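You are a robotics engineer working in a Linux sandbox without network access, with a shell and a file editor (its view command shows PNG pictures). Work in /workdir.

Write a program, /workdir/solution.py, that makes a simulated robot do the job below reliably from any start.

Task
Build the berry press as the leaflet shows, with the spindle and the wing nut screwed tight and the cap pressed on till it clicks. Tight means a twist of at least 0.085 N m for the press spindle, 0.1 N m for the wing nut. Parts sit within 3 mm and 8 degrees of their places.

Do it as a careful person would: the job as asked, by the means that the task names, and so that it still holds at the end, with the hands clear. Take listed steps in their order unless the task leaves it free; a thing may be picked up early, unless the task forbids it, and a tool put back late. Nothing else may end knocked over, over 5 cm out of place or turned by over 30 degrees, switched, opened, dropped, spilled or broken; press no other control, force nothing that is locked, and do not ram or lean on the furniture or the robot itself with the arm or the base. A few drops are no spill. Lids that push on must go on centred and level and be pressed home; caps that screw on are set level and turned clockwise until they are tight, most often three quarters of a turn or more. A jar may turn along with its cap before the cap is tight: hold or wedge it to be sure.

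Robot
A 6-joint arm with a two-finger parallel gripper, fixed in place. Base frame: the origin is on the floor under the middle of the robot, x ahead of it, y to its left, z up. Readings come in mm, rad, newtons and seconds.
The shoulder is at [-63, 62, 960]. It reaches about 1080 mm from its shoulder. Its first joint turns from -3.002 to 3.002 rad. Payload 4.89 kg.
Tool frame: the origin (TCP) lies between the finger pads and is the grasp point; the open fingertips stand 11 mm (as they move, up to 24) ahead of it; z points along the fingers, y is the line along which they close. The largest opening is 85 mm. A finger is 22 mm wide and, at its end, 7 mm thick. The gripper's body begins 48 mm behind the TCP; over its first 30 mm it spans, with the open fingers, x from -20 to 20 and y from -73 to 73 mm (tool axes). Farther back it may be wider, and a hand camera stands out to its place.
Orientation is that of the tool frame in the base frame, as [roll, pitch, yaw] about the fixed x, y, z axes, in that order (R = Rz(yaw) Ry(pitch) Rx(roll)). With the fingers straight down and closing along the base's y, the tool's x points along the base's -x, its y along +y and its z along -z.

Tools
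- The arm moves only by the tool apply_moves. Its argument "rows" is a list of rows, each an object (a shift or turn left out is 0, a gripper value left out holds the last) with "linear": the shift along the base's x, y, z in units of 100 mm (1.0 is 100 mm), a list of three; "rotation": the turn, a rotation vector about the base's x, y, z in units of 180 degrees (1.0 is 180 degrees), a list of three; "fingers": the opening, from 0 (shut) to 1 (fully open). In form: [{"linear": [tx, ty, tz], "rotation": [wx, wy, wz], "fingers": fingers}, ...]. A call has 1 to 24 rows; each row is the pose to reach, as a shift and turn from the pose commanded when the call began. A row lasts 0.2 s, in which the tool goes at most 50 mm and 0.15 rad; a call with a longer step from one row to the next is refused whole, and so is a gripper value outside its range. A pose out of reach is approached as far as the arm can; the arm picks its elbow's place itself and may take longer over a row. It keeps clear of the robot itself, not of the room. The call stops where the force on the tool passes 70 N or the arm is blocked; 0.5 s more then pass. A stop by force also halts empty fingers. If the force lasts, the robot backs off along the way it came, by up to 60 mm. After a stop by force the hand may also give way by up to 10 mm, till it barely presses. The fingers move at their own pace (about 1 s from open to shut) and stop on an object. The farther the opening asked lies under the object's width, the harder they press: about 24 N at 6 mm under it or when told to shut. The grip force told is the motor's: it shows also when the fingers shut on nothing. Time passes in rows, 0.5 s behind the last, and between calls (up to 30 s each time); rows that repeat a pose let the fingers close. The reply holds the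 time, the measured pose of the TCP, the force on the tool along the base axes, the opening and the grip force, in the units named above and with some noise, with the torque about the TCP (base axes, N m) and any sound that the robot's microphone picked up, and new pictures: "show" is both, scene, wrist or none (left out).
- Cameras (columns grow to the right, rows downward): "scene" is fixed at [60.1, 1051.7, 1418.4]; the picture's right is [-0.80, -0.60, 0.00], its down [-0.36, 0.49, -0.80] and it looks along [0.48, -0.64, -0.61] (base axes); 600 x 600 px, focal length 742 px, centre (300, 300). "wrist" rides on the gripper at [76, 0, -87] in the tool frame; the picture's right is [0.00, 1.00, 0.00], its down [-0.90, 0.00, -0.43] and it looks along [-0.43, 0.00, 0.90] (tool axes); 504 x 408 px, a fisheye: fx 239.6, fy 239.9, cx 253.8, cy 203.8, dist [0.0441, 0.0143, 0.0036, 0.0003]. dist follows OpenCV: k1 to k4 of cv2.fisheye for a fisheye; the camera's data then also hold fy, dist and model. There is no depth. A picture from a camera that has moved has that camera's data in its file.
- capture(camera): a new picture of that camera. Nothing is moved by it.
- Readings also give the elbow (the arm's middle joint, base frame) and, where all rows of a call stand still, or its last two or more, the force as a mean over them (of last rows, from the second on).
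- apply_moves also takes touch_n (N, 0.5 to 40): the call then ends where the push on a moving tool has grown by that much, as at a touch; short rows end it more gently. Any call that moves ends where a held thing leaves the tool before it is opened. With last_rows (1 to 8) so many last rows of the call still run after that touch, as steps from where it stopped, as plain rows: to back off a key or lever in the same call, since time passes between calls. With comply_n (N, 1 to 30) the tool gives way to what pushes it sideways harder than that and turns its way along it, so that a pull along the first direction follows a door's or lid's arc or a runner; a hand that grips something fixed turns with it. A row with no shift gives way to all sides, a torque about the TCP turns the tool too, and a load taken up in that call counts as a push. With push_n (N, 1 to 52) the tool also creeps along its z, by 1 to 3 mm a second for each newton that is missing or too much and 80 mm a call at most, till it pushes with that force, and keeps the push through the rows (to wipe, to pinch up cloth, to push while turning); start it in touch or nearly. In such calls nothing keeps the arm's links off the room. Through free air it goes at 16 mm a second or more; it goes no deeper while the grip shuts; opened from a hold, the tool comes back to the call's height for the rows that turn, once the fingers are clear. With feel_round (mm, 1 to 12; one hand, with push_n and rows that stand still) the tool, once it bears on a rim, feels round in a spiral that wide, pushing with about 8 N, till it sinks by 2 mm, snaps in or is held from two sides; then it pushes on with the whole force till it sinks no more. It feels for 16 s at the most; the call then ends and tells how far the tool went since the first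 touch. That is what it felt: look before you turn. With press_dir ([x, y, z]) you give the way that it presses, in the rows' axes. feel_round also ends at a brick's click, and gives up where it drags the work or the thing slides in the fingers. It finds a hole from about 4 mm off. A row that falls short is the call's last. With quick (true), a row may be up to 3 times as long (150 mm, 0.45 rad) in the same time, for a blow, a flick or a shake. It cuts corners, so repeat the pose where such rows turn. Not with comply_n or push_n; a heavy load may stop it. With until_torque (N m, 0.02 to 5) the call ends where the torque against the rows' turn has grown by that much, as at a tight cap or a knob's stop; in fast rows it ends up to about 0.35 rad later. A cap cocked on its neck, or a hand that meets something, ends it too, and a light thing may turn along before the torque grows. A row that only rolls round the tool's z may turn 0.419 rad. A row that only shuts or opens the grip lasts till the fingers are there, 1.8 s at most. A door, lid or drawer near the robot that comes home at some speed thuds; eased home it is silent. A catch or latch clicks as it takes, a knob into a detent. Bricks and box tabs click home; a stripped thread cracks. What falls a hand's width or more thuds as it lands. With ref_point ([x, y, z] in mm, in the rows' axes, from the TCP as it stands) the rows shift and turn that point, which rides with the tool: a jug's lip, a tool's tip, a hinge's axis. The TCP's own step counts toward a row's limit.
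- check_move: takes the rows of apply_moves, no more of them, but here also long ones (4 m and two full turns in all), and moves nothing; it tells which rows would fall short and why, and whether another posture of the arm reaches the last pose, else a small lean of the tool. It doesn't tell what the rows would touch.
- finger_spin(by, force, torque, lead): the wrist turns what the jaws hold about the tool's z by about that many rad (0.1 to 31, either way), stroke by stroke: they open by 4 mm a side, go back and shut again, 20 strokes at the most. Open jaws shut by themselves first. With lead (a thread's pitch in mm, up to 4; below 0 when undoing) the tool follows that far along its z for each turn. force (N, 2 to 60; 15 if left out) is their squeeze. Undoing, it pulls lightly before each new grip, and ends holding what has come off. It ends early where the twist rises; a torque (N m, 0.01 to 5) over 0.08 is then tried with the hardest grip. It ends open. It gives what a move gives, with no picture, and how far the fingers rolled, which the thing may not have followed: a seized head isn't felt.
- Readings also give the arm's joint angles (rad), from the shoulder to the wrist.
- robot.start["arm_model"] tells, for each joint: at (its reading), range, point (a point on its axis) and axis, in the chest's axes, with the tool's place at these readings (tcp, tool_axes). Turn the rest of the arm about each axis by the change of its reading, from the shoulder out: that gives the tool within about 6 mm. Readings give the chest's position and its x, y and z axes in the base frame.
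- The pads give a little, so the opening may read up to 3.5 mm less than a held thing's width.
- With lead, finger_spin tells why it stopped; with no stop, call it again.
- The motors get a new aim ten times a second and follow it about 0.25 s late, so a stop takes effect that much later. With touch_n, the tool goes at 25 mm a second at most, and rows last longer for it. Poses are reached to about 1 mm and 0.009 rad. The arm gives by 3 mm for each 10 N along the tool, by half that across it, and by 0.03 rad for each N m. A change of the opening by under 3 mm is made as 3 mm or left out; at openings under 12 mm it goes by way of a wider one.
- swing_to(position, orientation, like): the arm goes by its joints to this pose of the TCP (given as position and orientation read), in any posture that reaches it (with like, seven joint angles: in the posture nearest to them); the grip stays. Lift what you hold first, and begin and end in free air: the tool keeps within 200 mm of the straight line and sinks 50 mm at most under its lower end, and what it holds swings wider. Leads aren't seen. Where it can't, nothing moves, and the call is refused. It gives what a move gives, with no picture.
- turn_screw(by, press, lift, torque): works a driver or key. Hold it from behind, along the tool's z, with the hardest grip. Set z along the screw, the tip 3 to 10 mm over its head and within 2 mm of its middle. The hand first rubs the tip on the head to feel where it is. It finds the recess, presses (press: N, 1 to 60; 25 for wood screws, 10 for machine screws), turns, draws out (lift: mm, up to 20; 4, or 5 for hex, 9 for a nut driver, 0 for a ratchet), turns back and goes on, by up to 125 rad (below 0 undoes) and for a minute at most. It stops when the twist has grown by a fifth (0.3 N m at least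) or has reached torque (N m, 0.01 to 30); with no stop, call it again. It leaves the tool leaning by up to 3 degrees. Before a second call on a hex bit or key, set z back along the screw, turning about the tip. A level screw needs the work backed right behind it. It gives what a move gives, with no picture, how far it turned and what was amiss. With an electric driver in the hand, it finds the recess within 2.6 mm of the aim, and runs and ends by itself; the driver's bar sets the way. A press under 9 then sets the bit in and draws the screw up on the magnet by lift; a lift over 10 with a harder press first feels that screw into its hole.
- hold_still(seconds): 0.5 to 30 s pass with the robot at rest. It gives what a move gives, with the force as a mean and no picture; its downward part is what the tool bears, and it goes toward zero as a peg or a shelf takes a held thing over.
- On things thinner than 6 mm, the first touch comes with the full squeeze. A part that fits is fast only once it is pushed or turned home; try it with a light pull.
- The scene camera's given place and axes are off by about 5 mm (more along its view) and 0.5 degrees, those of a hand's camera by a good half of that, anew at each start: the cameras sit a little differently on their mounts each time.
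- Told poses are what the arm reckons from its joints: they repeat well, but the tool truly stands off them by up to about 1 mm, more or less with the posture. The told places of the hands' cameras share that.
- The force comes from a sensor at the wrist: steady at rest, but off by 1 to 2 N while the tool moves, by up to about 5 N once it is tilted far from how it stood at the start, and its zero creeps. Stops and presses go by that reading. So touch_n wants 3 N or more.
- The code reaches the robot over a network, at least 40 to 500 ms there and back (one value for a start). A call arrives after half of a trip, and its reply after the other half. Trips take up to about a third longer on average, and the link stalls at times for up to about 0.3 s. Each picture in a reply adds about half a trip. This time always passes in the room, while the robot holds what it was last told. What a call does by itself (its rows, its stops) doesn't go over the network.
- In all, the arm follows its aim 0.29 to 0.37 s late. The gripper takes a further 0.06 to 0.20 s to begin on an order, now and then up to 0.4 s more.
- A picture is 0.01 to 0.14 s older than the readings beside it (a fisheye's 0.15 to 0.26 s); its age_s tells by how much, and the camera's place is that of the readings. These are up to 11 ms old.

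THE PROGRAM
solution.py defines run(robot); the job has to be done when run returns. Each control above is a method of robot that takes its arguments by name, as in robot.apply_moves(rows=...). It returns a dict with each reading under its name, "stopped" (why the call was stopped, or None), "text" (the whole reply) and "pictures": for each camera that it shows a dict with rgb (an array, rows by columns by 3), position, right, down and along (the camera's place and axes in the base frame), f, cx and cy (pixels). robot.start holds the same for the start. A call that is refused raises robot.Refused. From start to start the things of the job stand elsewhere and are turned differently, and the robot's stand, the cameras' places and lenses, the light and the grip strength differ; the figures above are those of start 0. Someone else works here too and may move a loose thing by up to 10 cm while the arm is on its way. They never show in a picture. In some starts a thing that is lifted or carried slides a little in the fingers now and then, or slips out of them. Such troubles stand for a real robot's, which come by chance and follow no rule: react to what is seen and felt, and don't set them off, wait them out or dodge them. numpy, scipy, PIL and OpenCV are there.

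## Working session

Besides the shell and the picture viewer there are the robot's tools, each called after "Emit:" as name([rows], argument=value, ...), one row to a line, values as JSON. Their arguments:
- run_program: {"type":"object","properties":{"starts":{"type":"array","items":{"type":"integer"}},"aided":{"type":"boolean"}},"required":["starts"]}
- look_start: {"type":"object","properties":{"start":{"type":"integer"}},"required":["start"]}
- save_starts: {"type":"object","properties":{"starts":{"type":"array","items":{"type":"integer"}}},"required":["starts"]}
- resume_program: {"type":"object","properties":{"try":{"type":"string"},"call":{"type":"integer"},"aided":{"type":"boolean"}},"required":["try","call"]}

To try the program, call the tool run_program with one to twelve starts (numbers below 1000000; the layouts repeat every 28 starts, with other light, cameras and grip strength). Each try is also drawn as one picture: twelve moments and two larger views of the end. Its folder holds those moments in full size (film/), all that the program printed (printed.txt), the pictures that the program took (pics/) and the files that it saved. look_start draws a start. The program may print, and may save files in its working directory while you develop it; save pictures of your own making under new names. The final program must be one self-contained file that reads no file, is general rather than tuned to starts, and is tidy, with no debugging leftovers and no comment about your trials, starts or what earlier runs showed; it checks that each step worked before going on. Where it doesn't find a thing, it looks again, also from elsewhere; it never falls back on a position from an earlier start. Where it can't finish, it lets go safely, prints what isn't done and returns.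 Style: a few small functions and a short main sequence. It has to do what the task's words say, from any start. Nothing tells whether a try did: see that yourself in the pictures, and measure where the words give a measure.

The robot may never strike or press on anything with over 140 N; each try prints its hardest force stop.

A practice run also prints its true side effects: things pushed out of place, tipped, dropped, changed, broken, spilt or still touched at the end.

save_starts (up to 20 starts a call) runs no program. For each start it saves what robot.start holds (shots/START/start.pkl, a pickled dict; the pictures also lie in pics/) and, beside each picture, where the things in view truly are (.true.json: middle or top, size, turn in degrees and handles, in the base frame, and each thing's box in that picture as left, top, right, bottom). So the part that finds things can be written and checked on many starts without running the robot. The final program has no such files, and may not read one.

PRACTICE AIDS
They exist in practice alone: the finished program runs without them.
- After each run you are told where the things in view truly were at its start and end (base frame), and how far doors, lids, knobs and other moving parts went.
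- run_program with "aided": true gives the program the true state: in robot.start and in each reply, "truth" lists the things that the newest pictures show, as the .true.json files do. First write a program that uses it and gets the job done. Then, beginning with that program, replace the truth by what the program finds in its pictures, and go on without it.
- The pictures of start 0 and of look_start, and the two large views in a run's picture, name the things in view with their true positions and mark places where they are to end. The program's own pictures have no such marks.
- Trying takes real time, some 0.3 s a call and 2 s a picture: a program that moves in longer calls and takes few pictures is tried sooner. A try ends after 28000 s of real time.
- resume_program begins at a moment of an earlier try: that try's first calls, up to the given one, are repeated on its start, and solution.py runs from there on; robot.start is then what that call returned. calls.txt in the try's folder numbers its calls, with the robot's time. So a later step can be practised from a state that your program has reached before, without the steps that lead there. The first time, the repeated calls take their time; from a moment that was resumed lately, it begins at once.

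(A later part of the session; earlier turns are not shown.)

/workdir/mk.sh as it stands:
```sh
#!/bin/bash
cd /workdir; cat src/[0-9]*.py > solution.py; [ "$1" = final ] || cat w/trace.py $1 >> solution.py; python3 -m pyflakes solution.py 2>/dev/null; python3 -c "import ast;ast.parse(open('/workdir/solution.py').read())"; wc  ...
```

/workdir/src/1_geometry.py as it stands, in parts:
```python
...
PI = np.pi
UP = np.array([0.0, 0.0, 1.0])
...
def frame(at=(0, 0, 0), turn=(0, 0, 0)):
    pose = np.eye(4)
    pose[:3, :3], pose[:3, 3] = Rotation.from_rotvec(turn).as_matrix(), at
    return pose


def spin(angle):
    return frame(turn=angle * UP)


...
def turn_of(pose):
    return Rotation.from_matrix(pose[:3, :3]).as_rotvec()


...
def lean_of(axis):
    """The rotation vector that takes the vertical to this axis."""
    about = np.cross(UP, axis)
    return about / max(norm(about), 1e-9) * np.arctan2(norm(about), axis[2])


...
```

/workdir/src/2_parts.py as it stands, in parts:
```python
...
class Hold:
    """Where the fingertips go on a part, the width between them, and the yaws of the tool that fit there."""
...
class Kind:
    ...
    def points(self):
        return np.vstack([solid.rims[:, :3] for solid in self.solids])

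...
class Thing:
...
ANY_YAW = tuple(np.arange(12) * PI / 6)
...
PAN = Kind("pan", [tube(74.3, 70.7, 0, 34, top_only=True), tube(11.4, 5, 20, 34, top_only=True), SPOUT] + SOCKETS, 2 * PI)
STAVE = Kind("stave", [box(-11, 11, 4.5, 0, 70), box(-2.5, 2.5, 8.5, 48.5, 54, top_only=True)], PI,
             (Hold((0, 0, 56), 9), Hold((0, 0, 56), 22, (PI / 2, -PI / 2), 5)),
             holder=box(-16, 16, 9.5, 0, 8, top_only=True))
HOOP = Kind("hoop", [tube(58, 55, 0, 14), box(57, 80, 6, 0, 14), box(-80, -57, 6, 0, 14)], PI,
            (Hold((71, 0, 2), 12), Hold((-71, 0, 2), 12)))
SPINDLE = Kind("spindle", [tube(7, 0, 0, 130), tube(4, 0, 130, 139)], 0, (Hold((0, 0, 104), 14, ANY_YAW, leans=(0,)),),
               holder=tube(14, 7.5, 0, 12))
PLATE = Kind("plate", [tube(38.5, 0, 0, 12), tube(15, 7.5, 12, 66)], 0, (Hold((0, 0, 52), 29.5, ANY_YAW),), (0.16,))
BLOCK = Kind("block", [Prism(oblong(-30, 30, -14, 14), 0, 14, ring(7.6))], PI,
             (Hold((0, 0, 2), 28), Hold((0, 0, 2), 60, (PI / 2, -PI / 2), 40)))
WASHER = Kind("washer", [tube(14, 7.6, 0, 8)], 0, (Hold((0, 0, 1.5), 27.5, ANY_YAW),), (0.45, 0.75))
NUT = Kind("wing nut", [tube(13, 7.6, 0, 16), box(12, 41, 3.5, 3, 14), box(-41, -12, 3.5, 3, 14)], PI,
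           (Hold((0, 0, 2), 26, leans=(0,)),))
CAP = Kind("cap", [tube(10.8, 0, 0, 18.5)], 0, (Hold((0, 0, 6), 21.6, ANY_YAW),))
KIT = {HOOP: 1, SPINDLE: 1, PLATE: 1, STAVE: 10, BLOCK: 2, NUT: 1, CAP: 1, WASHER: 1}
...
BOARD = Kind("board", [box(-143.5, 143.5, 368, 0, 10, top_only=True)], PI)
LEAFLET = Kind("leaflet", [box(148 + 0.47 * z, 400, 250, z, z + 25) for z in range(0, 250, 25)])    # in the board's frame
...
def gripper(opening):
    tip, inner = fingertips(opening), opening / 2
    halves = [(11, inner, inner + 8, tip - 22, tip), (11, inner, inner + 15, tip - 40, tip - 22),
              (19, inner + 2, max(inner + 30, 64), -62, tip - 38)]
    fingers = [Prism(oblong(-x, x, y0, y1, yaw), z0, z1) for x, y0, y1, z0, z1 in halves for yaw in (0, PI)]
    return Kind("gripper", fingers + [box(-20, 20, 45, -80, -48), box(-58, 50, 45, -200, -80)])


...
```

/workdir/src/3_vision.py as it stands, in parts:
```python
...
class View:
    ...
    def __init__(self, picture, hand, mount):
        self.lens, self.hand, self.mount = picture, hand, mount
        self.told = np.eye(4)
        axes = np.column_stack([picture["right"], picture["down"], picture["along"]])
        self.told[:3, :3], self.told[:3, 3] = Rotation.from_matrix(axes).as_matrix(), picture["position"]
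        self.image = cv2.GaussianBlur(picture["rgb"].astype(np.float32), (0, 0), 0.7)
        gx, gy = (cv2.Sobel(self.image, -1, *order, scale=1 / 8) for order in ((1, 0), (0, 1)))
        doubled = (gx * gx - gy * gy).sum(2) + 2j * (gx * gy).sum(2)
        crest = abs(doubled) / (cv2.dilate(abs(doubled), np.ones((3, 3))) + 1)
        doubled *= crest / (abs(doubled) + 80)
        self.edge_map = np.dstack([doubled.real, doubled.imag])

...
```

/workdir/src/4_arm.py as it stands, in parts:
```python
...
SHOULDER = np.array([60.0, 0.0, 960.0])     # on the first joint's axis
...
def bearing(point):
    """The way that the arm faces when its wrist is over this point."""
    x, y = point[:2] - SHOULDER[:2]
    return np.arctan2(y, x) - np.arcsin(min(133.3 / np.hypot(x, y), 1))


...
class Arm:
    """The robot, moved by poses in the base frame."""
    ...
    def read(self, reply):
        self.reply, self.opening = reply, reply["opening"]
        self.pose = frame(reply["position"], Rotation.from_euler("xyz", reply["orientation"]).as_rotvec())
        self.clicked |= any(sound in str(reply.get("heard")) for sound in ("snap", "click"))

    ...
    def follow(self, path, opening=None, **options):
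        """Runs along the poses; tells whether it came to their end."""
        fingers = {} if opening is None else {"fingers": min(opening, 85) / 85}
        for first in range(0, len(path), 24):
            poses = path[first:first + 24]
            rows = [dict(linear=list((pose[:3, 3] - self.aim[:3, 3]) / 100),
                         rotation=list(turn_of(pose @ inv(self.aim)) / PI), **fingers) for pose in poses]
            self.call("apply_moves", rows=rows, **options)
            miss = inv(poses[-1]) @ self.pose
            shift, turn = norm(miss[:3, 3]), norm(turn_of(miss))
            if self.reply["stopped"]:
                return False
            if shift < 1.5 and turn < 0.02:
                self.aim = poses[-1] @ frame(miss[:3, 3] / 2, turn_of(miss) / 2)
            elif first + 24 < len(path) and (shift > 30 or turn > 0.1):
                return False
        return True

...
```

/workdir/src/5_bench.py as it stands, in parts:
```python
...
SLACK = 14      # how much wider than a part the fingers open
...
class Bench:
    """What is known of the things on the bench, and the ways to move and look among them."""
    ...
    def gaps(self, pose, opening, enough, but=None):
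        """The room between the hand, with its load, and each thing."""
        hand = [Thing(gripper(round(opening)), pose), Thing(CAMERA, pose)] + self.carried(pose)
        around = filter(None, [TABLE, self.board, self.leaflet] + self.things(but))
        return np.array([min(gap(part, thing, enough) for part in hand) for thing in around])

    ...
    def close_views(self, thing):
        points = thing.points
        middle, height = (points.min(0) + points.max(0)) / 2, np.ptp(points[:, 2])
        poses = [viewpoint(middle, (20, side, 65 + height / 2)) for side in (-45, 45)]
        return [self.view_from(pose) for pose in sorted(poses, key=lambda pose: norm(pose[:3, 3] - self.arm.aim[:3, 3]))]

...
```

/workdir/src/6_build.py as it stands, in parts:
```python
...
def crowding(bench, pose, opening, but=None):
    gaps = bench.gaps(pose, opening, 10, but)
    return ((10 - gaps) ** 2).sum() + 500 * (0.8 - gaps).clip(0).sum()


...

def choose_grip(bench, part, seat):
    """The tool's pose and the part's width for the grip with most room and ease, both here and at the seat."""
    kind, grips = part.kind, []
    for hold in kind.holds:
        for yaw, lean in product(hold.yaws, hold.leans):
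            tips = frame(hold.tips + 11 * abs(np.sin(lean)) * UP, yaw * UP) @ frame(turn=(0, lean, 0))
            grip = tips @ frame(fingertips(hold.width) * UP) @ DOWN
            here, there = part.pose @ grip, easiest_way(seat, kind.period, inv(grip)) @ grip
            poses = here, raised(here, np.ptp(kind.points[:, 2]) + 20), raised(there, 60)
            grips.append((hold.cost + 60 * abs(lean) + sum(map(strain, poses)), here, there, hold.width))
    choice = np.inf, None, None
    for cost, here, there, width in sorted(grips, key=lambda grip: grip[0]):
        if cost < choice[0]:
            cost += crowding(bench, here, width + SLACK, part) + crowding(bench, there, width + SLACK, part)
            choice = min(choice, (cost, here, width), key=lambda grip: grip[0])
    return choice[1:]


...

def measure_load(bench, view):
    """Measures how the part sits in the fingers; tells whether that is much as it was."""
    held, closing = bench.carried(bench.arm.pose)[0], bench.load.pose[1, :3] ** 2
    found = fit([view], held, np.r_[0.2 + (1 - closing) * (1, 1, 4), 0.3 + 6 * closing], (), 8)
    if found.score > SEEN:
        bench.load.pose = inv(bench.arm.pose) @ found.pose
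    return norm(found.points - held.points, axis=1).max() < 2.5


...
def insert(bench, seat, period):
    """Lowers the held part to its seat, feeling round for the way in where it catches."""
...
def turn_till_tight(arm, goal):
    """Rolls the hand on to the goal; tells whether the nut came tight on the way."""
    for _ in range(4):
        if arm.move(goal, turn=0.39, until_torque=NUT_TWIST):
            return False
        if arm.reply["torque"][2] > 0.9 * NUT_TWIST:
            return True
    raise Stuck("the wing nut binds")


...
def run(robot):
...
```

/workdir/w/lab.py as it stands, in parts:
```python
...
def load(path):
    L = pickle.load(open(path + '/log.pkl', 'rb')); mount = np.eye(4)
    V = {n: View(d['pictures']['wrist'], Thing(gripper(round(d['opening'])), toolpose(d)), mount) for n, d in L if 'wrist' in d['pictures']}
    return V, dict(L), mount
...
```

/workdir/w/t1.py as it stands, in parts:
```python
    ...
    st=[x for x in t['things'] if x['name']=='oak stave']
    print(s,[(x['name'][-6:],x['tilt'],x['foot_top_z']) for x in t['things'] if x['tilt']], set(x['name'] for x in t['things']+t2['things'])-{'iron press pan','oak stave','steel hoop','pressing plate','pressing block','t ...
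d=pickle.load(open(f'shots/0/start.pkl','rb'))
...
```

```bash
cd /workdir && cat > w/mock.py <<'E'
import glob, json, pickle, sys, time
exec(''.join(open(f).read() for f in sorted(glob.glob('/workdir/src/[0-9]*.py'))))
np.set_printoptions(precision=1, suppress=True, linewidth=170)
NAMES={'stave':STAVE,'hoop':HOOP,'spindle':SPINDLE,'plate':PLATE,'block':BLOCK,'washer':WASHER,'nut':NUT,'cap':CAP}
def truth(s):
    T={}
    for f in glob.glob(f'/workdir/shots/{s}/pics/*.true.json'):
        d=json.load(open(f)); d=d['things'] if isinstance(d,dict) else d
        for t in d: T[t['name'],tuple(t['centre'])]=t
    return list(T.values())
def stretch(pose):
    wrist = pose[:3, 3] - 242 * pose[:3, 2]; side = spin(bearing(wrist))[:3, 1]; out = np.cross(pose[:3, 2], side)
    return norm(wrist - 99.7 * out / norm(out) - 133.3 * side - SHOULDER), abs(np.arctan2(out @ pose[:3, 1], -out @ pose[:3, 0]))
class Mock:
    class Refused(Exception): pass
    def __init__(s,start):
        s.start=start; s.pose=frame(start['position'],Rotation.from_euler('xyz',start['orientation']).as_rotvec()); s.o=85; s.t=0; s.width=0; s.worst=(0,); s.roll=0; s.calls=0; s.n=0; s.gap=(99,)
    def reply(s,**k):
        s.calls+=1
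        return dict(dict(position=s.pose[:3,3].copy(),orientation=Rotation.from_matrix(s.pose[:3,:3]).as_euler('xyz'),opening=s.o,stopped=None,torque=[0,0,0.2],time=s.t),**k)
    def apply_moves(s,rows,**k):
        assert 1<=len(rows)<=24; p0=prev=s.pose
        for r in rows:
            p=frame(p0[:3,3]+100*np.array(r.get('linear',[0,0,0])),PI*np.array(r.get('rotation',[0,0,0])))@frame(-p0[:3,3])@p0
            d=inv(prev)@p; w=turn_of(d); assert norm(d[:3,3])<50 and (norm(w)<0.15 or (norm(w[:2])<1e-3 and norm(w)<0.419)),(d[:3,3],w); prev=p
            st,ro=stretch(p); s.worst=max(s.worst,(round(st),s.what,tuple(p[:3,3].round()))); s.roll=max(s.roll,ro)
            if 'fingers' in r: assert 0<=r['fingers']<=1; s.o=r['fingers']*85 or s.width
            if s.check: s.gap=min(s.gap,(round(s.bench.gaps(p,s.o,30).min(),1),s.what))
        s.pose=prev; s.t+=0.2*len(rows)+0.8
        if 'until_torque' in k:
            s.n+=1
            if s.n==12: return s.reply(stopped='torque')
        return s.reply(heard='snap' if 'push_n' in k else None)
    def finger_spin(s,**k): s.t+=110; return s.reply(stopped='torque')
def go(s):
    robot=Mock(pickle.load(open(f'/workdir/shots/{s}/start.pkl','rb'))); robot.what='stock'; robot.check=False; grips=[]
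    def stock(b):
        robot.bench=b
        for t in truth(s):
            yaw=np.radians(t['yaw']); c=t['centre']; z=t['foot_top_z'][0]
            if 'pan' in t['name']: b.pan=Thing(PAN,frame((*c[:2],750),yaw*UP)@frame((0,10,0)))
            for n,k in NAMES.items():
                if n in t['name'] and not (n=='spindle' and 'cap' in t['name']): b.loose.append(Thing(k,frame((*c[:2],max(z,740)),yaw*UP)))
        st=np.array([t.at for t in b.loose if t.kind is STAVE]); b.board=Thing(BOARD,frame((st[:,0].max()+41,st[:,1].max()-331,740))); b.leaflet=Thing(LEAFLET,b.board.pose)
        for k,n in KIT.items():
            while sum(t.kind is k for t in b.loose)<n: b.loose.append(Thing(k,frame((400+20*len(b.loose)%200,-40,740)))); print('  fake',k.name)
    Bench.take_stock=stock; Arm.view=lambda a: setattr(robot,'t',robot.t+0.8)
    def measure(b,t): robot.what=t.kind.name; b.close_views(t); return True
    Bench.measure=measure; Bench.has_stayed=lambda *a: True
    G=globals(); G['measure_load']=lambda *a: True
    def sits(b,part,seat): b.close_views(Thing(part.kind,b.pan.pose@seat)); return True
    G['sits_at']=sits
    def cg(b,part,seat):
        r=CG(b,part,seat); robot.width=r[1]; grips.append(f"{part.kind.name[:2]}{r[1]:.0f}/{np.degrees(norm(lean_of(-r[0][:3,2]))):.0f}/{b.gaps(r[0],r[1]+SLACK,10,part).min():.0f}"); return r
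    G['choose_grip']=cg
    def tr(b,*a):
        robot.check=True; TR(b,*a); robot.check=False
    Bench.travel=tr
    t0=time.time(); run(robot); print(s,'t',round(robot.t),'calls',robot.calls,'cpu',round(time.time()-t0),'stretch',robot.worst,'roll',round(robot.roll,2),'gap',robot.gap,'\n   ',' '.join(grips))
CG,TR=choose_grip,Bench.travel
for s in sys.argv[1:]: go(int(s))
E
python3 w/mock.py 3 4 18 2>&1 | sed 's/np.float64//g'
```

```text
  fake spindle
  fake wing nut
  fake cap
The press is built.
3 t 906 calls 319 cpu 14 stretch (806, 'plate', ((552.0), (615.0), (1015.0))) roll 1.57 gap ((4.0), 'spindle') 
    st22/23/10 st22/23/10 st22/23/10 st22/11/10 st9/11/10 st9/0/10 st9/0/10 st9/0/10 st9/0/10 st9/0/10 ho12/0/3 sp14/0/10 pl30/23/10 bl28/0/3 bl60/0/6 wa28/23/1 wi26/0/3 ca22/0/7
  fake spindle
  fake wing nut
  fake cap
The press is built.
4 t 902 calls 317 cpu 14 stretch (809, 'stave', ((741.0), (545.0), (989.0))) roll 1.62 gap ((4.0), 'spindle') 
    st22/23/10 st22/23/10 st9/23/10 st22/11/10 st9/11/10 st9/0/10 st9/0/10 st9/0/10 st9/0/10 st9/0/10 ho12/0/3 sp14/0/10 pl30/23/10 bl28/0/3 bl60/0/6 wa28/11/3 wi26/0/3 ca22/0/7
  fake spindle
  fake wing nut
  fake cap
The press is built.
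18 t 892 calls 316 cpu 13 stretch (793, 'stave', ((533.0), (748.0), (885.0))) roll 1.57 gap ((4.0), 'spindle') 
    st22/23/10 st22/11/10 st22/11/10 st9/11/10 st9/0/10 st9/0/10 st9/0/10 st9/0/10 st9/0/10 st9/23/3 ho12/0/3 sp14/0/10 pl30/23/10 bl28/0/3 bl60/0/6 wa28/0/3 wi26/0/3 ca22/0/7
```

```bash
cd /workdir && cat > w/sub.py <<'E'
def sub(path, *pairs):
    s=open(path).read()
    for a,b in pairs:
        assert s.count(a)>=1, a
        s=s.replace(a,b)
    open(path,'w').write(s)
E
python3 - <<'E'
import sys; sys.path.insert(0,'w'); from sub import sub
sub('src/2_parts.py',('''        return np.vstack([solid.rims[:, :3] for solid in self.solids])''','''        corners = [np.pad(solid.outline, ((0, 0), (0, 1)), constant_values=z)
                   for solid in self.solids if len(solid.outline) == 4 for z in (solid.z0, solid.z1)]
        return np.vstack(corners + [solid.rims[:, :3] for solid in self.solids])'''),
('(Hold((0, 0, 52), 29.5, ANY_YAW),)','(Hold((0, 0, 52), 29.5, ANY_YAW, leans=(0,)),)'),('(PI / 2, -PI / 2), 40)','(PI / 2, -PI / 2), 100)'))
sub('src/6_build.py',('((10 - gaps) ** 2).sum() + 500','0.5 * ((10 - gaps) ** 2).sum() + 500'))
sub('w/mock.py',("b.loose.append(Thing(k,frame((400+20*len(b.loose)%200,-40,740)))); print('  fake',k.name)","b.loose.append(Thing(k,frame({SPINDLE:(st[:,0].max()+125,st[:,1].max()-470,750)}.get(k,(400+90*len(b.loose)%270,-90,740)))))"),
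("T[t['name'],tuple(t['centre'])]=t","T[t['name'],tuple(np.round(np.array(t['centre'])/5))]=t"))
E
python3 w/mock.py 0 1 2 3 4 5 6 7 8 9 10 11 12 13 > w/o1.txt 2>&1 & python3 w/mock.py 14 15 16 17 18 19 20 21 22 23 24 25 26 27 > w/o2.txt 2>&1; wait; cat w/o1.txt w/o2.txt | sed 's/np.float64//g; s/[()]//g; s/\.0//g' | grep -v "is built" | sed 's/st9\/0\/10/./g; s/calls.*stretch//'
```

```text
0 t 891  793, 'stave', 450, 794, 885 roll 1.57 gap 12, 'block' 
    . . . . . . . . . . ho12/0/3 sp14/0/10 pl30/0/10 bl28/0/3 bl28/0/3 wa28/0/3 wi26/0/3 ca22/0/7
1 t 895  799, 'hoop', 583, 786, 872 roll 1.64 gap 10.4, 'stave' 
    st22/23/10 st22/23/10 st22/23/10 st22/11/10 st9/11/10 . . . st9/0/7 st9/11/6 ho12/0/3 sp14/0/10 pl30/0/10 bl28/0/3 bl28/0/3 wa28/0/3 wi26/0/3 ca22/0/7
2 t 908  796, 'stave', 535, 841, 925 roll 2.46 gap 10, 'plate' 
    st22/23/10 st22/23/10 st22/23/10 st22/11/10 st9/11/10 . . . . . ho12/11/3 sp14/0/10 pl30/0/10 bl28/0/3 bl28/0/3 wa28/0/3 wi26/0/3 ca22/0/7
3 t 906  799, 'hoop', 583, 786, 872 roll 2.59 gap 10, 'washer' 
    st22/23/10 st22/23/10 st22/23/10 st22/11/10 st9/11/10 . . . . . ho12/0/3 sp14/0/10 pl30/0/10 bl28/0/3 bl28/0/3 wa28/23/1 wi26/0/3 ca22/0/7
4 t 903  809, 'stave', 741, 545, 989 roll 2.46 gap 10, 'plate' 
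    st22/23/10 st22/23/10 st22/23/10 st22/11/10 st9/11/10 . . . . . ho12/0/3 sp14/0/10 pl30/0/10 bl28/0/3 bl28/0/3 wa28/11/3 wi26/0/3 ca22/0/7
5 t 891  784, 'stave', 533, 738, 885 roll 1.57 gap 12, 'block' 
    . . . . . . . . . . ho12/0/3 sp14/0/10 pl30/0/10 bl28/0/3 bl28/0/3 wa28/0/3 wi26/0/3 ca22/0/7
6 t 898  796, 'stave', 535, 841, 925 roll 2.43 gap 10.4, 'stave' 
    st22/23/10 st22/23/10 st22/23/10 st22/11/10 st9/11/10 . . . st9/0/8 . ho12/11/3 sp14/0/10 pl30/0/10 bl28/0/3 bl28/0/3 wa28/0/3 wi26/0/3 ca22/0/7
7 t 891  786, 'hoop', 526, 755, 829 roll 1.57 gap 11.7, 'stave' 
    st9/11/10 . . . . . . . . . ho12/0/3 sp14/0/10 pl30/0/10 bl28/0/3 bl28/0/3 wa28/0/3 wi26/0/3 ca22/0/7
8 t 891  795, 'stave', 435, 845, 925 roll 1.57 gap 10, 'plate' 
    st22/11/10 st22/11/10 st9/11/10 . . . . . . . ho12/0/3 sp14/0/10 pl30/0/10 bl28/0/3 bl28/0/3 wa28/23/-2 wi26/0/3 ca22/0/7
9 t 900  799, 'hoop', 583, 786, 872 roll 1.61 gap 10, 'washer' 
    st22/23/10 st22/23/10 st22/23/10 st22/11/10 st9/11/10 . . . . . ho12/0/3 sp14/0/10 pl30/0/10 bl28/0/3 bl28/0/3 wa28/0/3 wi26/0/3 ca22/0/7
10 t 887  784, 'stave', 533, 738, 885 roll 1.57 gap 12, 'block' 
    . . . . . . . . . . ho12/0/3 sp14/0/10 pl30/0/10 bl28/0/3 bl28/0/3 wa28/0/3 wi26/0/3 ca22/0/7
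11 t 902  793, 'stave', 533, 748, 885 roll 1.57 gap 10, 'washer' 
    st22/23/10 st22/11/10 st22/11/10 st9/11/10 . . . . . . ho12/0/3 sp14/0/10 pl30/0/10 bl28/0/3 bl28/0/3 wa28/23/-3 wi26/0/3 ca22/0/7
12 t 896  793, 'stave', 470, 800, 929 roll 1.57 gap 9.6, 'stave' 
    st9/23/10 st9/11/10 st9/11/10 . . . . . . . ho12/0/3 sp14/0/10 pl30/0/10 bl28/0/3 bl28/0/3 wa28/0/3 wi26/0/3 ca22/0/7
13 t 894  793, 'stave', 533, 748, 885 roll 1.57 gap 10.4, 'stave' 
    st22/23/10 st22/11/10 st22/11/10 st9/11/10 . . . . . . ho12/0/3 sp14/0/10 pl30/0/10 bl28/0/3 bl28/0/3 wa28/0/3 wi26/0/3 ca22/0/7
14 t 890  795, 'stave', 320, 855, 921 roll 1.57 gap 10.4, 'stave' 
    st22/23/10 st22/23/10 st22/11/10 st9/11/10 . . . . . . ho12/0/3 sp14/0/10 pl30/0/10 bl28/0/3 bl28/0/3 wa28/0/3 wi26/0/3 ca22/0/7
15 t 891  796, 'stave', 425, 800, 921 roll 1.57 gap 10, 'plate' 
    st22/11/10 . . . . . . . . . ho12/0/3 sp14/0/10 pl30/0/10 bl28/0/3 bl28/0/3 wa28/23/-2 wi26/0/3 ca22/0/7
16 t 894  795, 'hoop', 673, 643, 879 roll 1.57 gap 9.6, 'stave' 
    st9/11/10 . . . . . . . st9/23/4 st9/11/4 ho12/0/3 sp14/0/10 pl30/0/10 bl28/0/3 bl28/0/3 wa28/0/3 wi26/0/3 ca22/0/7
17 t 890  793, 'stave', 452, 793, 885 roll 1.57 gap 7.5, 'stave' 
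    st9/11/10 . . . . . . . . . ho12/0/3 sp14/0/10 pl30/0/10 bl28/0/3 bl28/0/3 wa28/0/3 wi26/0/3 ca22/0/7
18 t 890  793, 'stave', 533, 748, 885 roll 1.57 gap 10.4, 'stave' 
    st22/23/10 st22/11/10 st22/11/10 st9/11/10 . . . . . st9/11/2 ho12/0/3 sp14/0/10 pl30/0/10 bl28/0/3 bl28/0/3 wa28/0/3 wi26/0/3 ca22/0/7
19 t 897  807, 'stave', 459, 895, 926 roll 1.72 gap 10, 'washer' 
    st22/23/10 st22/23/10 st22/23/10 st22/11/10 st22/11/10 st9/11/10 . . . . ho12/11/3 sp14/0/10 pl30/0/10 bl28/0/3 bl28/0/3 wa28/23/-1 wi26/0/3 ca22/0/7
20 t 889  803, 'hoop', 543, 748, 909 roll 1.57 gap 11.4, 'stave' 
    st22/11/10 st9/11/10 . . . . . . . . ho12/0/3 sp14/0/10 pl30/0/10 bl28/0/3 bl28/0/3 wa28/0/3 wi26/0/3 ca22/0/7
21 t 895  794, 'stave', 435, 845, 925 roll 1.57 gap 10, 'washer' 
    st22/11/10 st22/11/10 st9/11/10 . . . . . . . ho12/0/3 sp14/0/10 pl30/0/10 bl28/0/3 bl28/0/3 wa28/23/-1 wi26/0/3 ca22/0/7
22 t 901  803, 'hoop', 543, 748, 909 roll 1.57 gap 9.6, 'stave' 
    st22/11/10 st9/11/10 . . . . . . st9/23/7 st9/11/6 ho12/0/3 sp14/0/10 pl30/0/10 bl28/0/3 bl28/0/3 wa28/0/3 wi26/0/3 ca22/0/7
23 t 894  775, 'stave', 410, 793, 885 roll 1.57 gap 10, 'plate' 
    . . . . . . . . . . ho12/0/3 sp14/0/10 pl30/0/10 bl28/0/3 bl28/0/3 wa28/0/3 wi26/0/3 ca22/0/7
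24 t 882  794, 'stave', 435, 845, 925 roll 1.57 gap 11.4, 'stave' 
    st22/11/10 st22/11/10 st9/11/10 . . . . . . . ho12/0/3 sp14/0/10 pl30/0/10 bl28/0/3 bl28/0/3 wa28/0/3 wi26/0/3 ca22/0/7
25 t 893  796, 'stave', 439, 845, 925 roll 1.57 gap 10, 'plate' 
    st22/11/10 st22/11/10 st9/11/10 . . . . . . . ho12/0/3 sp14/0/10 pl30/0/10 bl28/0/3 bl28/0/3 wa28/0/3 wi26/0/3 ca22/0/7
26 t 902  803, 'hoop', 543, 748, 909 roll 1.57 gap 9.6, 'stave' 
    st22/11/10 st9/11/10 . . . . . . . st9/23/3 ho12/0/3 sp14/0/10 pl30/0/10 bl28/0/3 bl28/0/3 wa28/0/3 wi26/0/3 ca22/0/7
27 t 891  792, 'stave', 526, 800, 925 roll 1.57 gap 9.6, 'stave' 
    st9/23/10 st9/11/10 st9/11/10 . . . . . . . ho12/0/3 sp14/0/10 pl30/0/10 bl28/0/3 bl28/0/3 wa28/0/3 wi26/0/3 ca22/0/7
```

```bash
cd /workdir && python3 - <<'E'
import sys; sys.path.insert(0,'w'); from sub import sub
sub('src/2_parts.py',('''              (19, inner + 2, max(inner + 30, 64), -62, tip - 38)]''','''              (14, inner + 2, inner + 34, tip - 60, tip - 38), (19, inner + 2, max(inner + 30, 64), -70, tip - 58)]'''))
E
python3 w/mock.py 18 22 2>&1 | sed 's/np.float64//g; s/[()]//g; s/\.0//g' | grep -v "is built" | sed 's/st9\/0\/10/./g; s/calls.*stretch//'; ./mk.sh
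```

```text
18 t 891  793, 'stave', 533, 748, 885 roll 1.57 gap 10.4, 'stave' 
    st22/23/10 st22/11/10 st22/11/10 st9/11/10 . . . . . . ho12/0/3 sp14/0/10 pl30/0/10 bl28/0/3 bl28/0/3 wa28/0/3 wi26/0/3 ca22/0/7
22 t 900  806, 'hoop', 543, 748, 919 roll 1.57 gap 11.4, 'stave' 
    st22/11/10 st9/11/10 . . . . . . . . ho12/0/3 sp14/0/10 pl30/0/10 bl28/0/3 bl28/0/3 wa28/0/3 wi26/0/3 ca22/0/7
1069 solution.py
```

Emit:
run_program(starts=[0,3,22])

```text
start 0: the program ran to its end; ended at 177 s after 70 calls; force stops 0; side effects: none; picture: runs/017_start0/film.png
truly, at the start (base frame, mm): iron press pan middle [494.0, 429.0, 769.0], turned 26.0 degrees; oak stave middle [413.0, 750.0, 785.0], turned 1.0 degrees; oak stave middle [414.0, 705.0, 785.0], turned 1.0 degrees; oak stave middle [414.0, 660.0, 785.0], turned 1.0 degrees; oak stave middle [415.0, 615.0, 785.0], turned 1.0 degrees; oak stave middle [416.0, 570.0, 785.0], turned 1.0 degrees; oak stave middle [473.0, 751.0, 785.0], turned 1.0 degrees; oak stave middle [474.0, 706.0, 785.0], turned 1.0 degrees; oak stave middle [474.0, 661.0, 785.0], turned 1.0 degrees; oak stave middle [475.0, 616.0, 785.0], turned 1.0 degrees; oak stave middle [476.0, 571.0, 785.0], turned 1.0 degrees; steel hoop middle [584.0, 663.0, 757.0], turned -89.0 degrees; pressing plate middle [602.0, 163.0, 783.0], turned -89.0 degrees; pressing block middle [496.0, 256.0, 757.0], turned -89.0 degrees; pressing block middle [394.0, 250.0, 757.0], turned -7.0 degrees; thrust washer middle [604.0, 58.0, 754.0], turned -32.0 degrees
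truly, at the end (base frame, mm): iron press pan middle [494.0, 429.0, 769.0], turned 26.0 degrees; oak stave middle [413.0, 750.0, 785.0], turned 1.0 degrees; oak stave middle [414.0, 705.0, 785.0], turned 1.0 degrees; oak stave middle [414.0, 660.0, 785.0], turned 1.0 degrees; oak stave middle [415.0, 615.0, 785.0], turned 1.0 degrees; oak stave middle [416.0, 570.0, 785.0], turned 1.0 degrees; oak stave middle [473.0, 751.0, 785.0], turned 1.0 degrees; oak stave middle [474.0, 706.0, 785.0], turned 1.0 degrees; oak stave middle [474.0, 661.0, 785.0], turned 1.0 degrees; oak stave middle [475.0, 616.0, 785.0], turned 1.0 degrees; oak stave middle [476.0, 571.0, 785.0], turned 1.0 degrees; steel hoop middle [584.0, 663.0, 757.0], turned -89.0 degrees; pressing plate middle [602.0, 163.0, 783.0], turned -89.0 degrees; pressing block middle [496.0, 256.0, 757.0], turned -89.0 degrees; pressing block middle [394.0, 250.0, 757.0], turned -7.0 degrees; thrust washer middle [604.0, 58.0, 754.0], turned -32.0 degrees
Stopped: the pan was not found. Not done: stave, stave, stave, stave, stave, stave, stave, stave, stave, stave, hoop, spindle, plate, block, block, washer, wing nut, cap.
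[ 176.7 c70] cpu 68 views 33

start 3: the program ran to its end; ended at 1586 s after 522 calls; force stops 0; side effects: none; picture: runs/017_start3/film.png
truly, at the start (base frame, mm): iron press pan middle [533.0, 615.0, 769.0], turned -90.0 degrees; oak stave middle [375.0, 900.0, 785.0], turned 0.0 degrees; oak stave middle [375.0, 855.0, 785.0], turned 0.0 degrees; oak stave middle [375.0, 810.0, 785.0], turned 0.0 degrees; oak stave middle [375.0, 765.0, 785.0], turned 0.0 degrees; oak stave middle [375.0, 720.0, 785.0], turned 0.0 degrees; oak stave middle [435.0, 900.0, 785.0], turned 0.0 degrees; oak stave middle [435.0, 855.0, 785.0], turned 0.0 degrees; oak stave middle [435.0, 810.0, 785.0], turned 0.0 degrees; oak stave middle [435.0, 765.0, 785.0], turned 0.0 degrees; oak stave middle [435.0, 720.0, 785.0], turned 0.0 degrees; steel hoop middle [545.0, 810.0, 757.0], turned -90.0 degrees; pressing plate middle [555.0, 310.0, 783.0], turned -90.0 degrees; pressing block middle [450.0, 405.0, 757.0], turned -90.0 degrees; pressing block middle [340.0, 422.0, 757.0], turned -24.0 degrees; thrust washer middle [525.0, 192.0, 750.0], turned -121.0 degrees
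truly, at the end (base frame, mm): iron press pan middle [535.0, 616.0, 769.0], turned -90.0 degrees; oak stave middle [545.0, 567.0, 809.0], turned 1.0 degrees; oak stave middle [545.0, 664.0, 809.0], turned 178.0 degrees; oak stave middle [516.0, 656.0, 809.0], turned 34.0 degrees; oak stave middle [376.0, 766.0, 785.0], turned 0.0 degrees; oak stave middle [499.0, 631.0, 809.0], turned 72.0 degrees; oak stave middle [498.0, 601.0, 809.0], turned -72.0 degrees; oak stave middle [516.0, 576.0, 809.0], turned -36.0 degrees; oak stave middle [572.0, 654.0, 809.0], turned -36.0 degrees; oak stave middle [573.0, 577.0, 809.0], turned 37.0 degrees; oak stave middle [590.0, 631.0, 809.0], turned 108.0 degrees; steel hoop middle [542.0, 615.0, 835.0], turned -163.0 degrees; pressing plate middle [557.0, 310.0, 783.0], turned -104.0 degrees; pressing block middle [451.0, 406.0, 757.0], turned -90.0 degrees; pressing block middle [341.0, 423.0, 757.0], turned -24.0 degrees; thrust washer middle [526.0, 191.0, 750.0], turned -121.0 degrees
ITS hoop True d[ 2.1 -0.2 -0.1] r[-0.3  0.5 -0. ] s 0.54
[1216.8 c409] measure True spindle [562.5 430.9 750. ] yaw 0.0 tilt 0.0 s 0.48 d[ 1.4  1.1 -0.1] r[0. 0. 0.] [0.37, 0.35]
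[1216.8 c409]   grip w 14 yaw 30 lean 0 gap 10.0
[1220.4 c411]   stayed spindle True d[1.8 0.4 0. ] r[0. 0. 0.] s 0.48
[1224.9 c412]   feel 0.0  [-0.1  0.1] F [-0.6, -1.2, -0.4] o 27.6
[1231.6 c416]   load True d[-0.2 -0.2 -0.4] r[ 0.1  0.2 -0. ] s 0.24 o 14.0
[1231.6 c416]   stayed pan True d[-1.4 -0.2  0. ] r[ 0.   0.  -0.1] s 0.28
[1239.0 c418]   feel 2.6 touch [1.2 1. ] F [2.1, 1.2, -3.4] o 13.6
[1293.3 c419]    call finger_spin {'by': 15, 'force': 15, 'torque': 0.12, 'lead': 1.0} stopped: None heard: None [545.1, 616.1, 906.2] F [-0.4, -1.2, -0.6] T [0.2, -0.05, 0.0] o 22.1 []
[1356.2 c420]    call finger_spin {'by': 15, 'force': 15, 'torque': 0.12, 'lead': 1.0} stopped: None heard: None [545.1, 616.5, 904.8] F [-0.4, -0.9, -0.7] T [0.14, -0.05, -0.01] o 22.1 []
[1402.4 c421]    call finger_spin {'by': 15, 'force': 15, 'torque': 0.12, 'lead': 1.0} stopped: the twist at the wrist rose to the torque asked for heard: None [545.1, 616.1, 903.4] F [0.4, -1.1, -1.0] T [0.18, 0.07, -0.03] o 22.1 []
[1411.6 c427]   SITS spindle True d[-1.3 -0.1 -0.8] r[ 0.2 -0.5 -0. ] s 0.46
[1418.2 c431] measure True plate [557.4 310.6 749.7] yaw 0.0 tilt 0.0 s 0.64 d[ 1.6  0.7 -0. ] r[ 0.  0. -0.] [0.67, 0.67]
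[1418.2 c431]   grip w 29.5 yaw 30 lean 0 gap 10.0
[1421.8 c433]   stayed plate True d[ 0.3 -0.   0. ] r[0. 0. 0.] s 0.71
[1425.1 c434]   feel -0.6  [ 0.3 -0.4] F [0.4, -1.0, -0.4] o 43.2
[1432.6 c438]   load True d[ 0.8 -0.2 -0.4] r[0.1 0.1 0. ] s 0.40 o 29.9
[1432.6 c438]   stayed pan False d[-1.8 -0.5  0. ] r[ 0.   0.  -0.5] s 0.21
[1438.4 c442] measure False pan [544.  615.1 749.6] yaw -162.2 tilt 0.0 s 0.55 d[0. 0. 0.] r[ 0.  0. -0.] [0.14, 0.21]
[1456.6 c452] measure False pan [542.7 617.6 750. ] yaw 164.8 tilt 0.0 s 0.55 d[-0.  0.  0.] r[ 0.  0. -0.] [0.17, 0.18]
[1475.0 c462] measure False pan [545.2 615.8 750. ] yaw -90.2 tilt 0.0 s 0.55 d[0. 0. 0.] r[0. 0. 0.] [0.14, 0.18]
[1522.2 c488] measure False pan [545.1 616.3 750. ] yaw 89.8 tilt 0.0 s 0.55 d[0. 0. 0.] r[0. 0. 0.] [0.08, 0.16]
[1573.1 c516] measure False pan [545.5 615.9 749.9] yaw 89.7 tilt 0.0 s 0.55 d[0. 0. 0.] r[ 0.  0. -0.] [0.11, 0.19]
Stopped: the pan was not found. Not done: plate, block, block, washer, wing nut, cap.
[1581.7 c519]   feel 10.3 touch [0.7 0.3] F [0.4, -0.3, -0.4] o 28.8
[1586.1 c522] cpu 68 views 175

start 22: the program ran to its end; ended at 179 s after 71 calls; force stops 0; side effects: none; picture: runs/017_start22/film.png
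truly, at the start (base frame, mm): iron press pan middle [362.0, 542.0, 769.0], turned 13.0 degrees; oak stave middle [325.0, 850.0, 785.0], turned 0.0 degrees; oak stave middle [325.0, 805.0, 785.0], turned 0.0 degrees; oak stave middle [325.0, 760.0, 785.0], turned 0.0 degrees; oak stave middle [325.0, 715.0, 785.0], turned 0.0 degrees; oak stave middle [325.0, 670.0, 785.0], turned 0.0 degrees; oak stave middle [385.0, 850.0, 785.0], turned 0.0 degrees; oak stave middle [385.0, 805.0, 785.0], turned 0.0 degrees; oak stave middle [385.0, 760.0, 785.0], turned 0.0 degrees; oak stave middle [385.0, 715.0, 785.0], turned 0.0 degrees; oak stave middle [385.0, 670.0, 785.0], turned 0.0 degrees; steel hoop middle [495.0, 760.0, 757.0], turned -90.0 degrees; pressing plate middle [505.0, 260.0, 783.0], turned -90.0 degrees; pressing block middle [400.0, 355.0, 757.0], turned -90.0 degrees; pressing block middle [300.0, 369.0, 757.0], turned 1.0 degrees; thrust washer middle [425.0, 95.0, 744.0], turned -87.0 degrees
truly, at the end (base frame, mm): iron press pan middle [362.0, 542.0, 769.0], turned 13.0 degrees; oak stave middle [325.0, 850.0, 785.0], turned 0.0 degrees; oak stave middle [325.0, 805.0, 785.0], turned 0.0 degrees; oak stave middle [325.0, 760.0, 785.0], turned 0.0 degrees; oak stave middle [325.0, 715.0, 785.0], turned 0.0 degrees; oak stave middle [325.0, 670.0, 785.0], turned 0.0 degrees; oak stave middle [385.0, 850.0, 785.0], turned 0.0 degrees; oak stave middle [385.0, 805.0, 785.0], turned 0.0 degrees; oak stave middle [385.0, 760.0, 785.0], turned 0.0 degrees; oak stave middle [385.0, 715.0, 785.0], turned 0.0 degrees; oak stave middle [385.0, 670.0, 785.0], turned 0.0 degrees; steel hoop middle [495.0, 760.0, 757.0], turned -90.0 degrees; pressing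 plate middle [505.0, 260.0, 783.0], turned -90.0 degrees; pressing block middle [400.0, 355.0, 757.0], turned -90.0 degrees; pressing block middle [300.0, 369.0, 757.0], turned 1.0 degrees; thrust washer middle [425.0, 95.0, 744.0], turned -87.0 degrees
Stopped: the pan was not found. Not done: stave, stave, stave, stave, stave, stave, stave, stave, stave, stave, hoop, spindle, plate, block, block, washer, wing nut, cap.
[ 179.4 c71] cpu 67 views 33
```

```bash
cd /workdir && head -c 9000 runs/017_start3/printed.txt | cut -c1-190
```

```text
[  63.2 c32] stock board [475.7 568.9 740. ] yaw 0.0 tilt 0.0 s 0.38 | pan [544.  615.1 749.6] yaw -162.2 tilt 0.0 s 0.55 mount [ 1.9  1.  -4.2] [ 0.1 -0.1  0.3]
[  63.2 c32]    staves 0.36 0.30 0.29 0.28 0.28 0.27 0.26 0.26 0.26 0.23
[  63.2 c32]    hoop [545.5 809.8 749.8] yaw 90.2 tilt 0.0 s 0.45
[  63.2 c32]    spindle [561.1 429.8 750.1] yaw 0.0 tilt 0.0 s 0.48
[  63.2 c32]    plate [555.8 310.  749.7] yaw 0.0 tilt 0.0 s 0.64
[  63.2 c32]    block [340.8 422.3 749.8] yaw 155.6 tilt 0.0 s 0.48
[  63.2 c32]    block [450.8 405.  749.7] yaw 90.2 tilt 0.0 s 0.44
[  63.2 c32]    wing nut [358.8 237.2 750. ] yaw 87.6 tilt 0.0 s 0.45
[  63.2 c32]    cap [433.1 131.5 739.9] yaw -0.0 tilt 0.0 s 0.69
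[  63.2 c32]    washer [525.6 194.3 745.6] yaw 0.0 tilt 26.5 s 0.43
[ 100.4 c37] measure True stave [435.8 899.8 749.7] yaw -0.7 tilt 0.0 s 0.28 d[-0.   0.7 -0.1] r[ 0.   0.  -7.2] [0.34, 0.3]
[ 100.4 c37]   grip w 22 yaw 89 lean 23 gap 10.0
[ 104.5 c39]   stayed stave True d[ 0.  -1.7  0. ] r[0.  0.  0.6] s 0.41
[ 107.6 c40]   feel -0.0  [-0.1 -0.2] F [0.3, -1.7, -0.1] o 36.3
[ 116.5 c44]   load True d[ 0.2  0.1 -0.7] r[0.7 0.  0. ] s 0.42 o 22.1
[ 116.5 c44]   stayed pan True d[0.8 0.2 0. ] r[ 0.  0. -0.] s 0.47
[ 120.3 c46]   feel 15.3 touch [0.3 0.1] F [-1.7, -0.3, -1.0] o 22.1
[ 139.1 c47]    call apply_moves {'push_n': 10, 'feel_round': 4, 'press_dir': [0, 0, -1]} stopped: None heard: None [490.2, 596.0, 853.4] F [1.6, 4.2, 5.9] T [0.37, -0.3, 0.06] o 22.1 []
[ 149.2 c53]   SITS stave True d[-0.4  0.4 -2.7] r[ 0.4  0.1 -0.5] s 0.46
[ 156.1 c57] measure True stave [375.8 900.  749.7] yaw -0.2 tilt 0.0 s 0.36 d[-0.1  0.5 -0.1] r[0.  0.  0.3] [0.32, 0.26]
[ 156.1 c57]   grip w 22 yaw 90 lean 23 gap 10.0
[ 160.0 c59]   stayed stave True d[-0.1 -1.8  0. ] r[0.  0.  0.1] s 0.55
[ 163.1 c60]   feel 0.2  [-0. -0.] F [-0.1, -2.0, -0.5] o 36.1
[ 170.8 c64]   load True d[-0.1  0.3  0.9] r[-0.5  0.  -0. ] s 0.28 o 22.1
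[ 170.8 c64]   stayed pan True d[0.2 0.4 0. ] r[0.  0.  0.1] s 0.47
[ 178.4 c66]   feel 3.0 touch [ 0.4 -0. ] F [0.4, -1.8, 0.8] o 22.1
[ 189.0 c72]   SITS stave True d[-0.4 -0.  -1.3] r[ 0.2  0.4 -0.3] s 0.29
[ 195.4 c76] measure False stave [435.9 854.8 749.7] yaw 178.9 tilt 0.0 s 0.27 d[0. 0. 0.] r[0. 0. 0.] [0.17, 0.35]
[ 210.4 c86] measure True stave [436.  854.9 749.6] yaw -1.0 tilt 0.0 s 0.27 d[ 0.5  0.2 -0.2] r[ 0.   0.  -0.1] [0.35, 0.21]
[ 210.4 c86]   grip w 22 yaw 89 lean 23 gap 10.0
[ 214.8 c88]   stayed stave True d[-0.2 -1.2  0. ] r[0.  0.  0.9] s 0.48
[ 217.9 c89]   feel -0.0  [ 0.1 -0.3] F [0.4, -1.9, 0.1] o 36.3
[ 221.1 c91]    call apply_moves {} stopped: stopped in row 3: the held thing left the tool; the commanded pose is now the measured one heard: None [435.7, 845.6, 851.5] F [1.0, -1.8, -0.8] 
[ 226.5 c93]   load False d[-0.  -0.7 -7.4] r[ 1.8 -0.  -0. ] s -0.06 o 0.0
[ 226.5 c93]   stayed pan True d[0.3 0.  0. ] r[0. 0. 0.] s 0.56
[ 229.0 c95]   load True d[ 0.   0.  -1.5] r[ 1. -0. -0.] s -0.05 o 0.0
[ 229.0 c95]   stayed pan True d[0.2 0.1 0. ] r[ 0.  0. -0.] s 0.56
[ 236.8 c97]   feel 0.3  [-0.4  0.1] F [-1.1, -0.1, -0.6] o 0.0
[ 247.6 c103]   SITS stave False d[-0.5  0.4 -7.2] r[ 0.6 -0.7  3.4] s 0.03
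Trying again: the stave is not at its seat.
[ 257.2 c109] measure True stave [375.9 854.9 749.7] yaw 179.5 tilt 0.0 s 0.26 d[ 0.2 -0.7 -0.1] r[0. 0. 2.] [0.25, 0.27]
[ 257.2 c109]   grip w 22 yaw 90 lean 11 gap 10.0
[ 261.2 c111]   stayed stave True d[0.  1.4 0. ] r[0.  0.  0.2] s 0.53
[ 264.5 c112]   feel -0.1  [ 0.1 -0.4] F [0.1, -1.0, 0.4] o 36.3
[ 273.6 c116]   load True d[ 0.1 -1.9  0.2] r[-2.  0. -0.] s 0.31 o 22.1
[ 273.6 c116]   stayed pan True d[ 0.2 -0.1  0. ] r[0. 0. 0.] s 0.52
[ 281.6 c118]   feel 2.3 touch [ 0.3 -0.1] F [-0.4, -0.2, 0.1] o 22.1
[ 292.1 c124]   SITS stave True d[-0.4  0.4 -2.4] r[0.2 0.5 0.6] s 0.43
[ 298.8 c128] measure True stave [435.9 809.9 749.7] yaw -1.0 tilt 0.0 s 0.30 d[ 0.2 -0.1 -0. ] r[ 0.   0.  -1.7] [0.24, 0.29]
[ 298.8 c128]   grip w 9 yaw -1 lean 11 gap 10.0
[ 304.0 c130]   stayed stave True d[-1.1 -0.   0. ] r[0.  0.  0.8] s 0.36
[ 307.2 c131]   feel 0.4  [0.4 0.5] F [-0.4, -0.4, -0.6] o 23.2
[ 314.0 c135]   load False d[-0.4 -0.3  2. ] r[0.1 3.7 0. ] s 0.24 o 8.7
[ 314.0 c135]   stayed pan True d[ 0.4 -0.3  0. ] r[ 0.  0. -0.] s 0.45
[ 316.6 c137]   load False d[-0.8 -0.   2. ] r[ 0.   3.7 -0. ] s 0.22 o 9.2
[ 316.6 c137]   stayed pan True d[ 0.2 -0.2  0. ] r[ 0.  0. -0.] s 0.48
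[ 319.2 c139]   load False d[-0.4 -0.1 -2. ] r[0.1 2.4 0. ] s 0.27 o 9.2
[ 319.2 c139]   stayed pan True d[ 0.4 -0.5  0. ] r[ 0.  0. -0.] s 0.48
[ 321.8 c141]   load False d[-0.5  0.1  1.3] r[-0.   3.8 -0. ] s 0.31 o 9.2
[ 321.8 c141]   stayed pan True d[ 0.4 -0.2  0. ] r[0. 0. 0.] s 0.47
[ 324.4 c143]   load True d[-0.5  0.  -0.4] r[ 0.   0.5 -0. ] s 0.36 o 9.2
[ 324.4 c143]   stayed pan True d[ 0.2 -0.3  0. ] r[0. 0. 0.] s 0.48
[ 331.5 c145]   feel 17.8 touch [-0.5  0.3] F [-1.4, 0.5, 0.3] o 9.2
[ 349.1 c146]    call apply_moves {'push_n': 10, 'feel_round': 4, 'press_dir': [0, 0, -1]} stopped: None heard: None [557.1, 662.4, 859.8] F [-2.4, 1.6, 6.6] T [0.12, -0.16, -0.02] o 8.7 []
[ 350.4 c147]   feel 12.3 touch [0.7 0.3] F [-1.3, 2.3, 0.1] o 8.7
[ 360.1 c148]    call apply_moves {'push_n': 10, 'feel_round': 4, 'press_dir': [0, 0, -1]} stopped: stopped in row 8: it sank and bears again, or is held from two sides; the commanded pose i
[ 361.4 c149]   feel 5.1 touch [-0.4  0.4] F [-0.8, 0.9, 0.1] o 9.2
[ 379.0 c150]    call apply_moves {'push_n': 10, 'feel_round': 4, 'press_dir': [0, 0, -1]} stopped: None heard: None [564.9, 659.2, 851.5] F [1.4, -1.9, 6.4] T [-0.2, -0.54, 0.03] o 9.2 []
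[ 390.6 c156]   SITS stave True d[-0.2 -0.2 -1.9] r[-0.   0.3 -0.3] s 0.28
[ 397.2 c160] measure True stave [376.2 810.1 749.9] yaw -1.2 tilt 0.0 s 0.26 d[0.4 0.2 0. ] r[ 0.   0.  -1.2] [0.2, 0.28]
[ 397.2 c160]   grip w 9 yaw -1 lean 0 gap 10.0
[ 402.2 c162]   stayed stave True d[-0.7 -0.5  0. ] r[0.  0.  1.7] s 0.35
[ 405.5 c163]   feel -0.1  [-0.3 -0.1] F [0.7, -0.4, -0.3] o 23.2
[ 412.2 c167]   load True d[-0.2 -0.4  1.1] r[0.2 0.8 0. ] s 0.25 o 8.7
[ 412.2 c167]   stayed pan True d[0.4 0.1 0. ] r[ 0.  0. -0.] s 0.42
[ 419.9 c169]   feel 3.6 touch [0.4 0.3] F [-0.1, -0.5, 0.7] o 8.7
[ 429.2 c175]   SITS stave True d[-0.4  0.  -1.9] r[-0.2 -0.1  0.6] s 0.31
[ 435.2 c179] measure False stave [435.7 765.  749.9] yaw -179.7 tilt 0.0 s 0.28 d[0. 0. 0.] r[ 0.  0. -0.] [0.28, 0.2]
[ 450.5 c189] measure True stave [435.9 854.7 749.7] yaw -0.7 tilt 0.0 s 0.28 d[ 0.   0.4 -0.1] r[ 0.   0.  -0.5] [0.38, 0.29]
[ 450.5 c189]   grip w 9 yaw -1 lean 23 gap 10.0
[ 455.7 c191]   stayed stave True d[ 0.9 -0.   0. ] r[0.  0.  0.4] s 0.24
[ 459.0 c192]   feel -0.2  [0.4 0.3] F [-1.1, -0.3, -1.2] o 23.7
[ 466.3 c196]   load True d[ 0.3 -0.1 -1.8] r[0.  0.9 0. ] s 0.37 o 8.7
[ 466.3 c196]   stayed pan True d[ 0.8 -0.4  0. ] r[ 0.  0. -0.] s 0.45
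[ 474.0 c198]   feel 3.0 touch [ 0.4 -0.2] F [-0.8, 0.1, -0.2] o 8.7
[ 485.2 c204]   SITS stave True d[ 0.5 -0.1 -1.9] r[-0.2  0.2  0.1] s 0.38
[ 491.8 c208] measure False stave [375.8 764.9 749.9] yaw -179.6 tilt 0.0 s 0.29 d[0. 0. 0.] r[0. 0. 0.] [0.31, 0.17]
[ 507.3 c218] measure True stave [436.  765.1 749.9] yaw -0.1 tilt 0.0 s 0.29 d[0.6 0.3 0.1] r[0.  0.  0.7] [0.22, 0.3]
[ 507.3 c218]   grip w 9 yaw -0 lean 0 gap 10.0
[ 512.4 c220]   stayed stave True d[-0.9 -0.2  0. ] r[0.  0.  0.2] s 0.30
[ 515.7 c221]   feel 0.1  [0.3 0.1] F [0.3, -0.8, 0.3] o 23.7
[ 522.5 c225]   load True d[-0.9 -0.1  1. ] r[0.1 1.8 0. ] s 0.29 o 8.7
[ 522.5 c225]   stayed pan True d[0.2 0.4 0. ] r[ 0.  0. -0.] s 0.42
[ 529.4 c227]   feel 16.4 touch [ 0.1 -0.1] F [0.2, -0.5, -1.0] o 8.7
[ 547.8 c228]    call apply_moves {'push_n': 10, 'feel_round': 4, 'press_dir': [0, 0, -1]} stopped: None heard: None [572.1, 575.9, 852.3] F [1.7, 1.1, 5.9] T [0.25, -0.21, 0.0] o 8.7 []
[ 557.4 c234]   SITS stave True d[-0.2 -0.2 -2.3] r[ 0.3 -0.  -1.5] s 0.43
[ 563.2 c238] measure True stave [436.1 720.1 749.9] yaw 179.5 tilt 0.0 s 0.26 d[-0.3  0.2 -0.1] r[0.  0.  0.1] [0.24, 0.25]
[ 563.2 c238]   grip w 9 yaw -0 lean 0 gap 10.0
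[ 568.4 c240]   stayed stave True d[0.9 0.3 0. ] r[ 0.  0. -0.] s 0.35
[ 571.7 c241]   feel -0.4  [ 0.1 -0.2] F [-0.3, -0.6, -0.2] o 23.2
[ 580.0 c245]   load True d[-0.1  0.1  0.2] r[-0. -1. -0.] s 0.31 o 8.7
[ 580.0 c245]   stayed pan True d[-0.2  0.5  0. ] r[0. 0. 0.] s 0.41
[ 587.8 c247]   feel 2.7 touch [0.1 0.7] F [0.1, -0.9, 0.2] o 8.7
[ 598.6 c253]   SITS stave True d[-0.1 -1.1 -2. ] r[-0.4  0.  -0.4] s 0.33
[ 604.3 c257] measure True stave [589.7 599.4 771.7] yaw 72.7 tilt 0.6 s 0.00 d[-0.1 -0.3  5.3] r[-0.6  1.3 -2.5] [0.36, 0.35]
[ 604.3 c257]   grip w 9 yaw 73 lean 1 gap 2.8
[ 609.1 c259]   stayed stave True d[ 0.2 -0.2  0. ] r[-0.  -0.  -0.6] s 0.38
[ 612.4 c260]   feel -0.1  [-0.   0.2] F [-0.1, -0.7, -0.2] o 22.8
[ 620.3 c264]   load False d[ 
```

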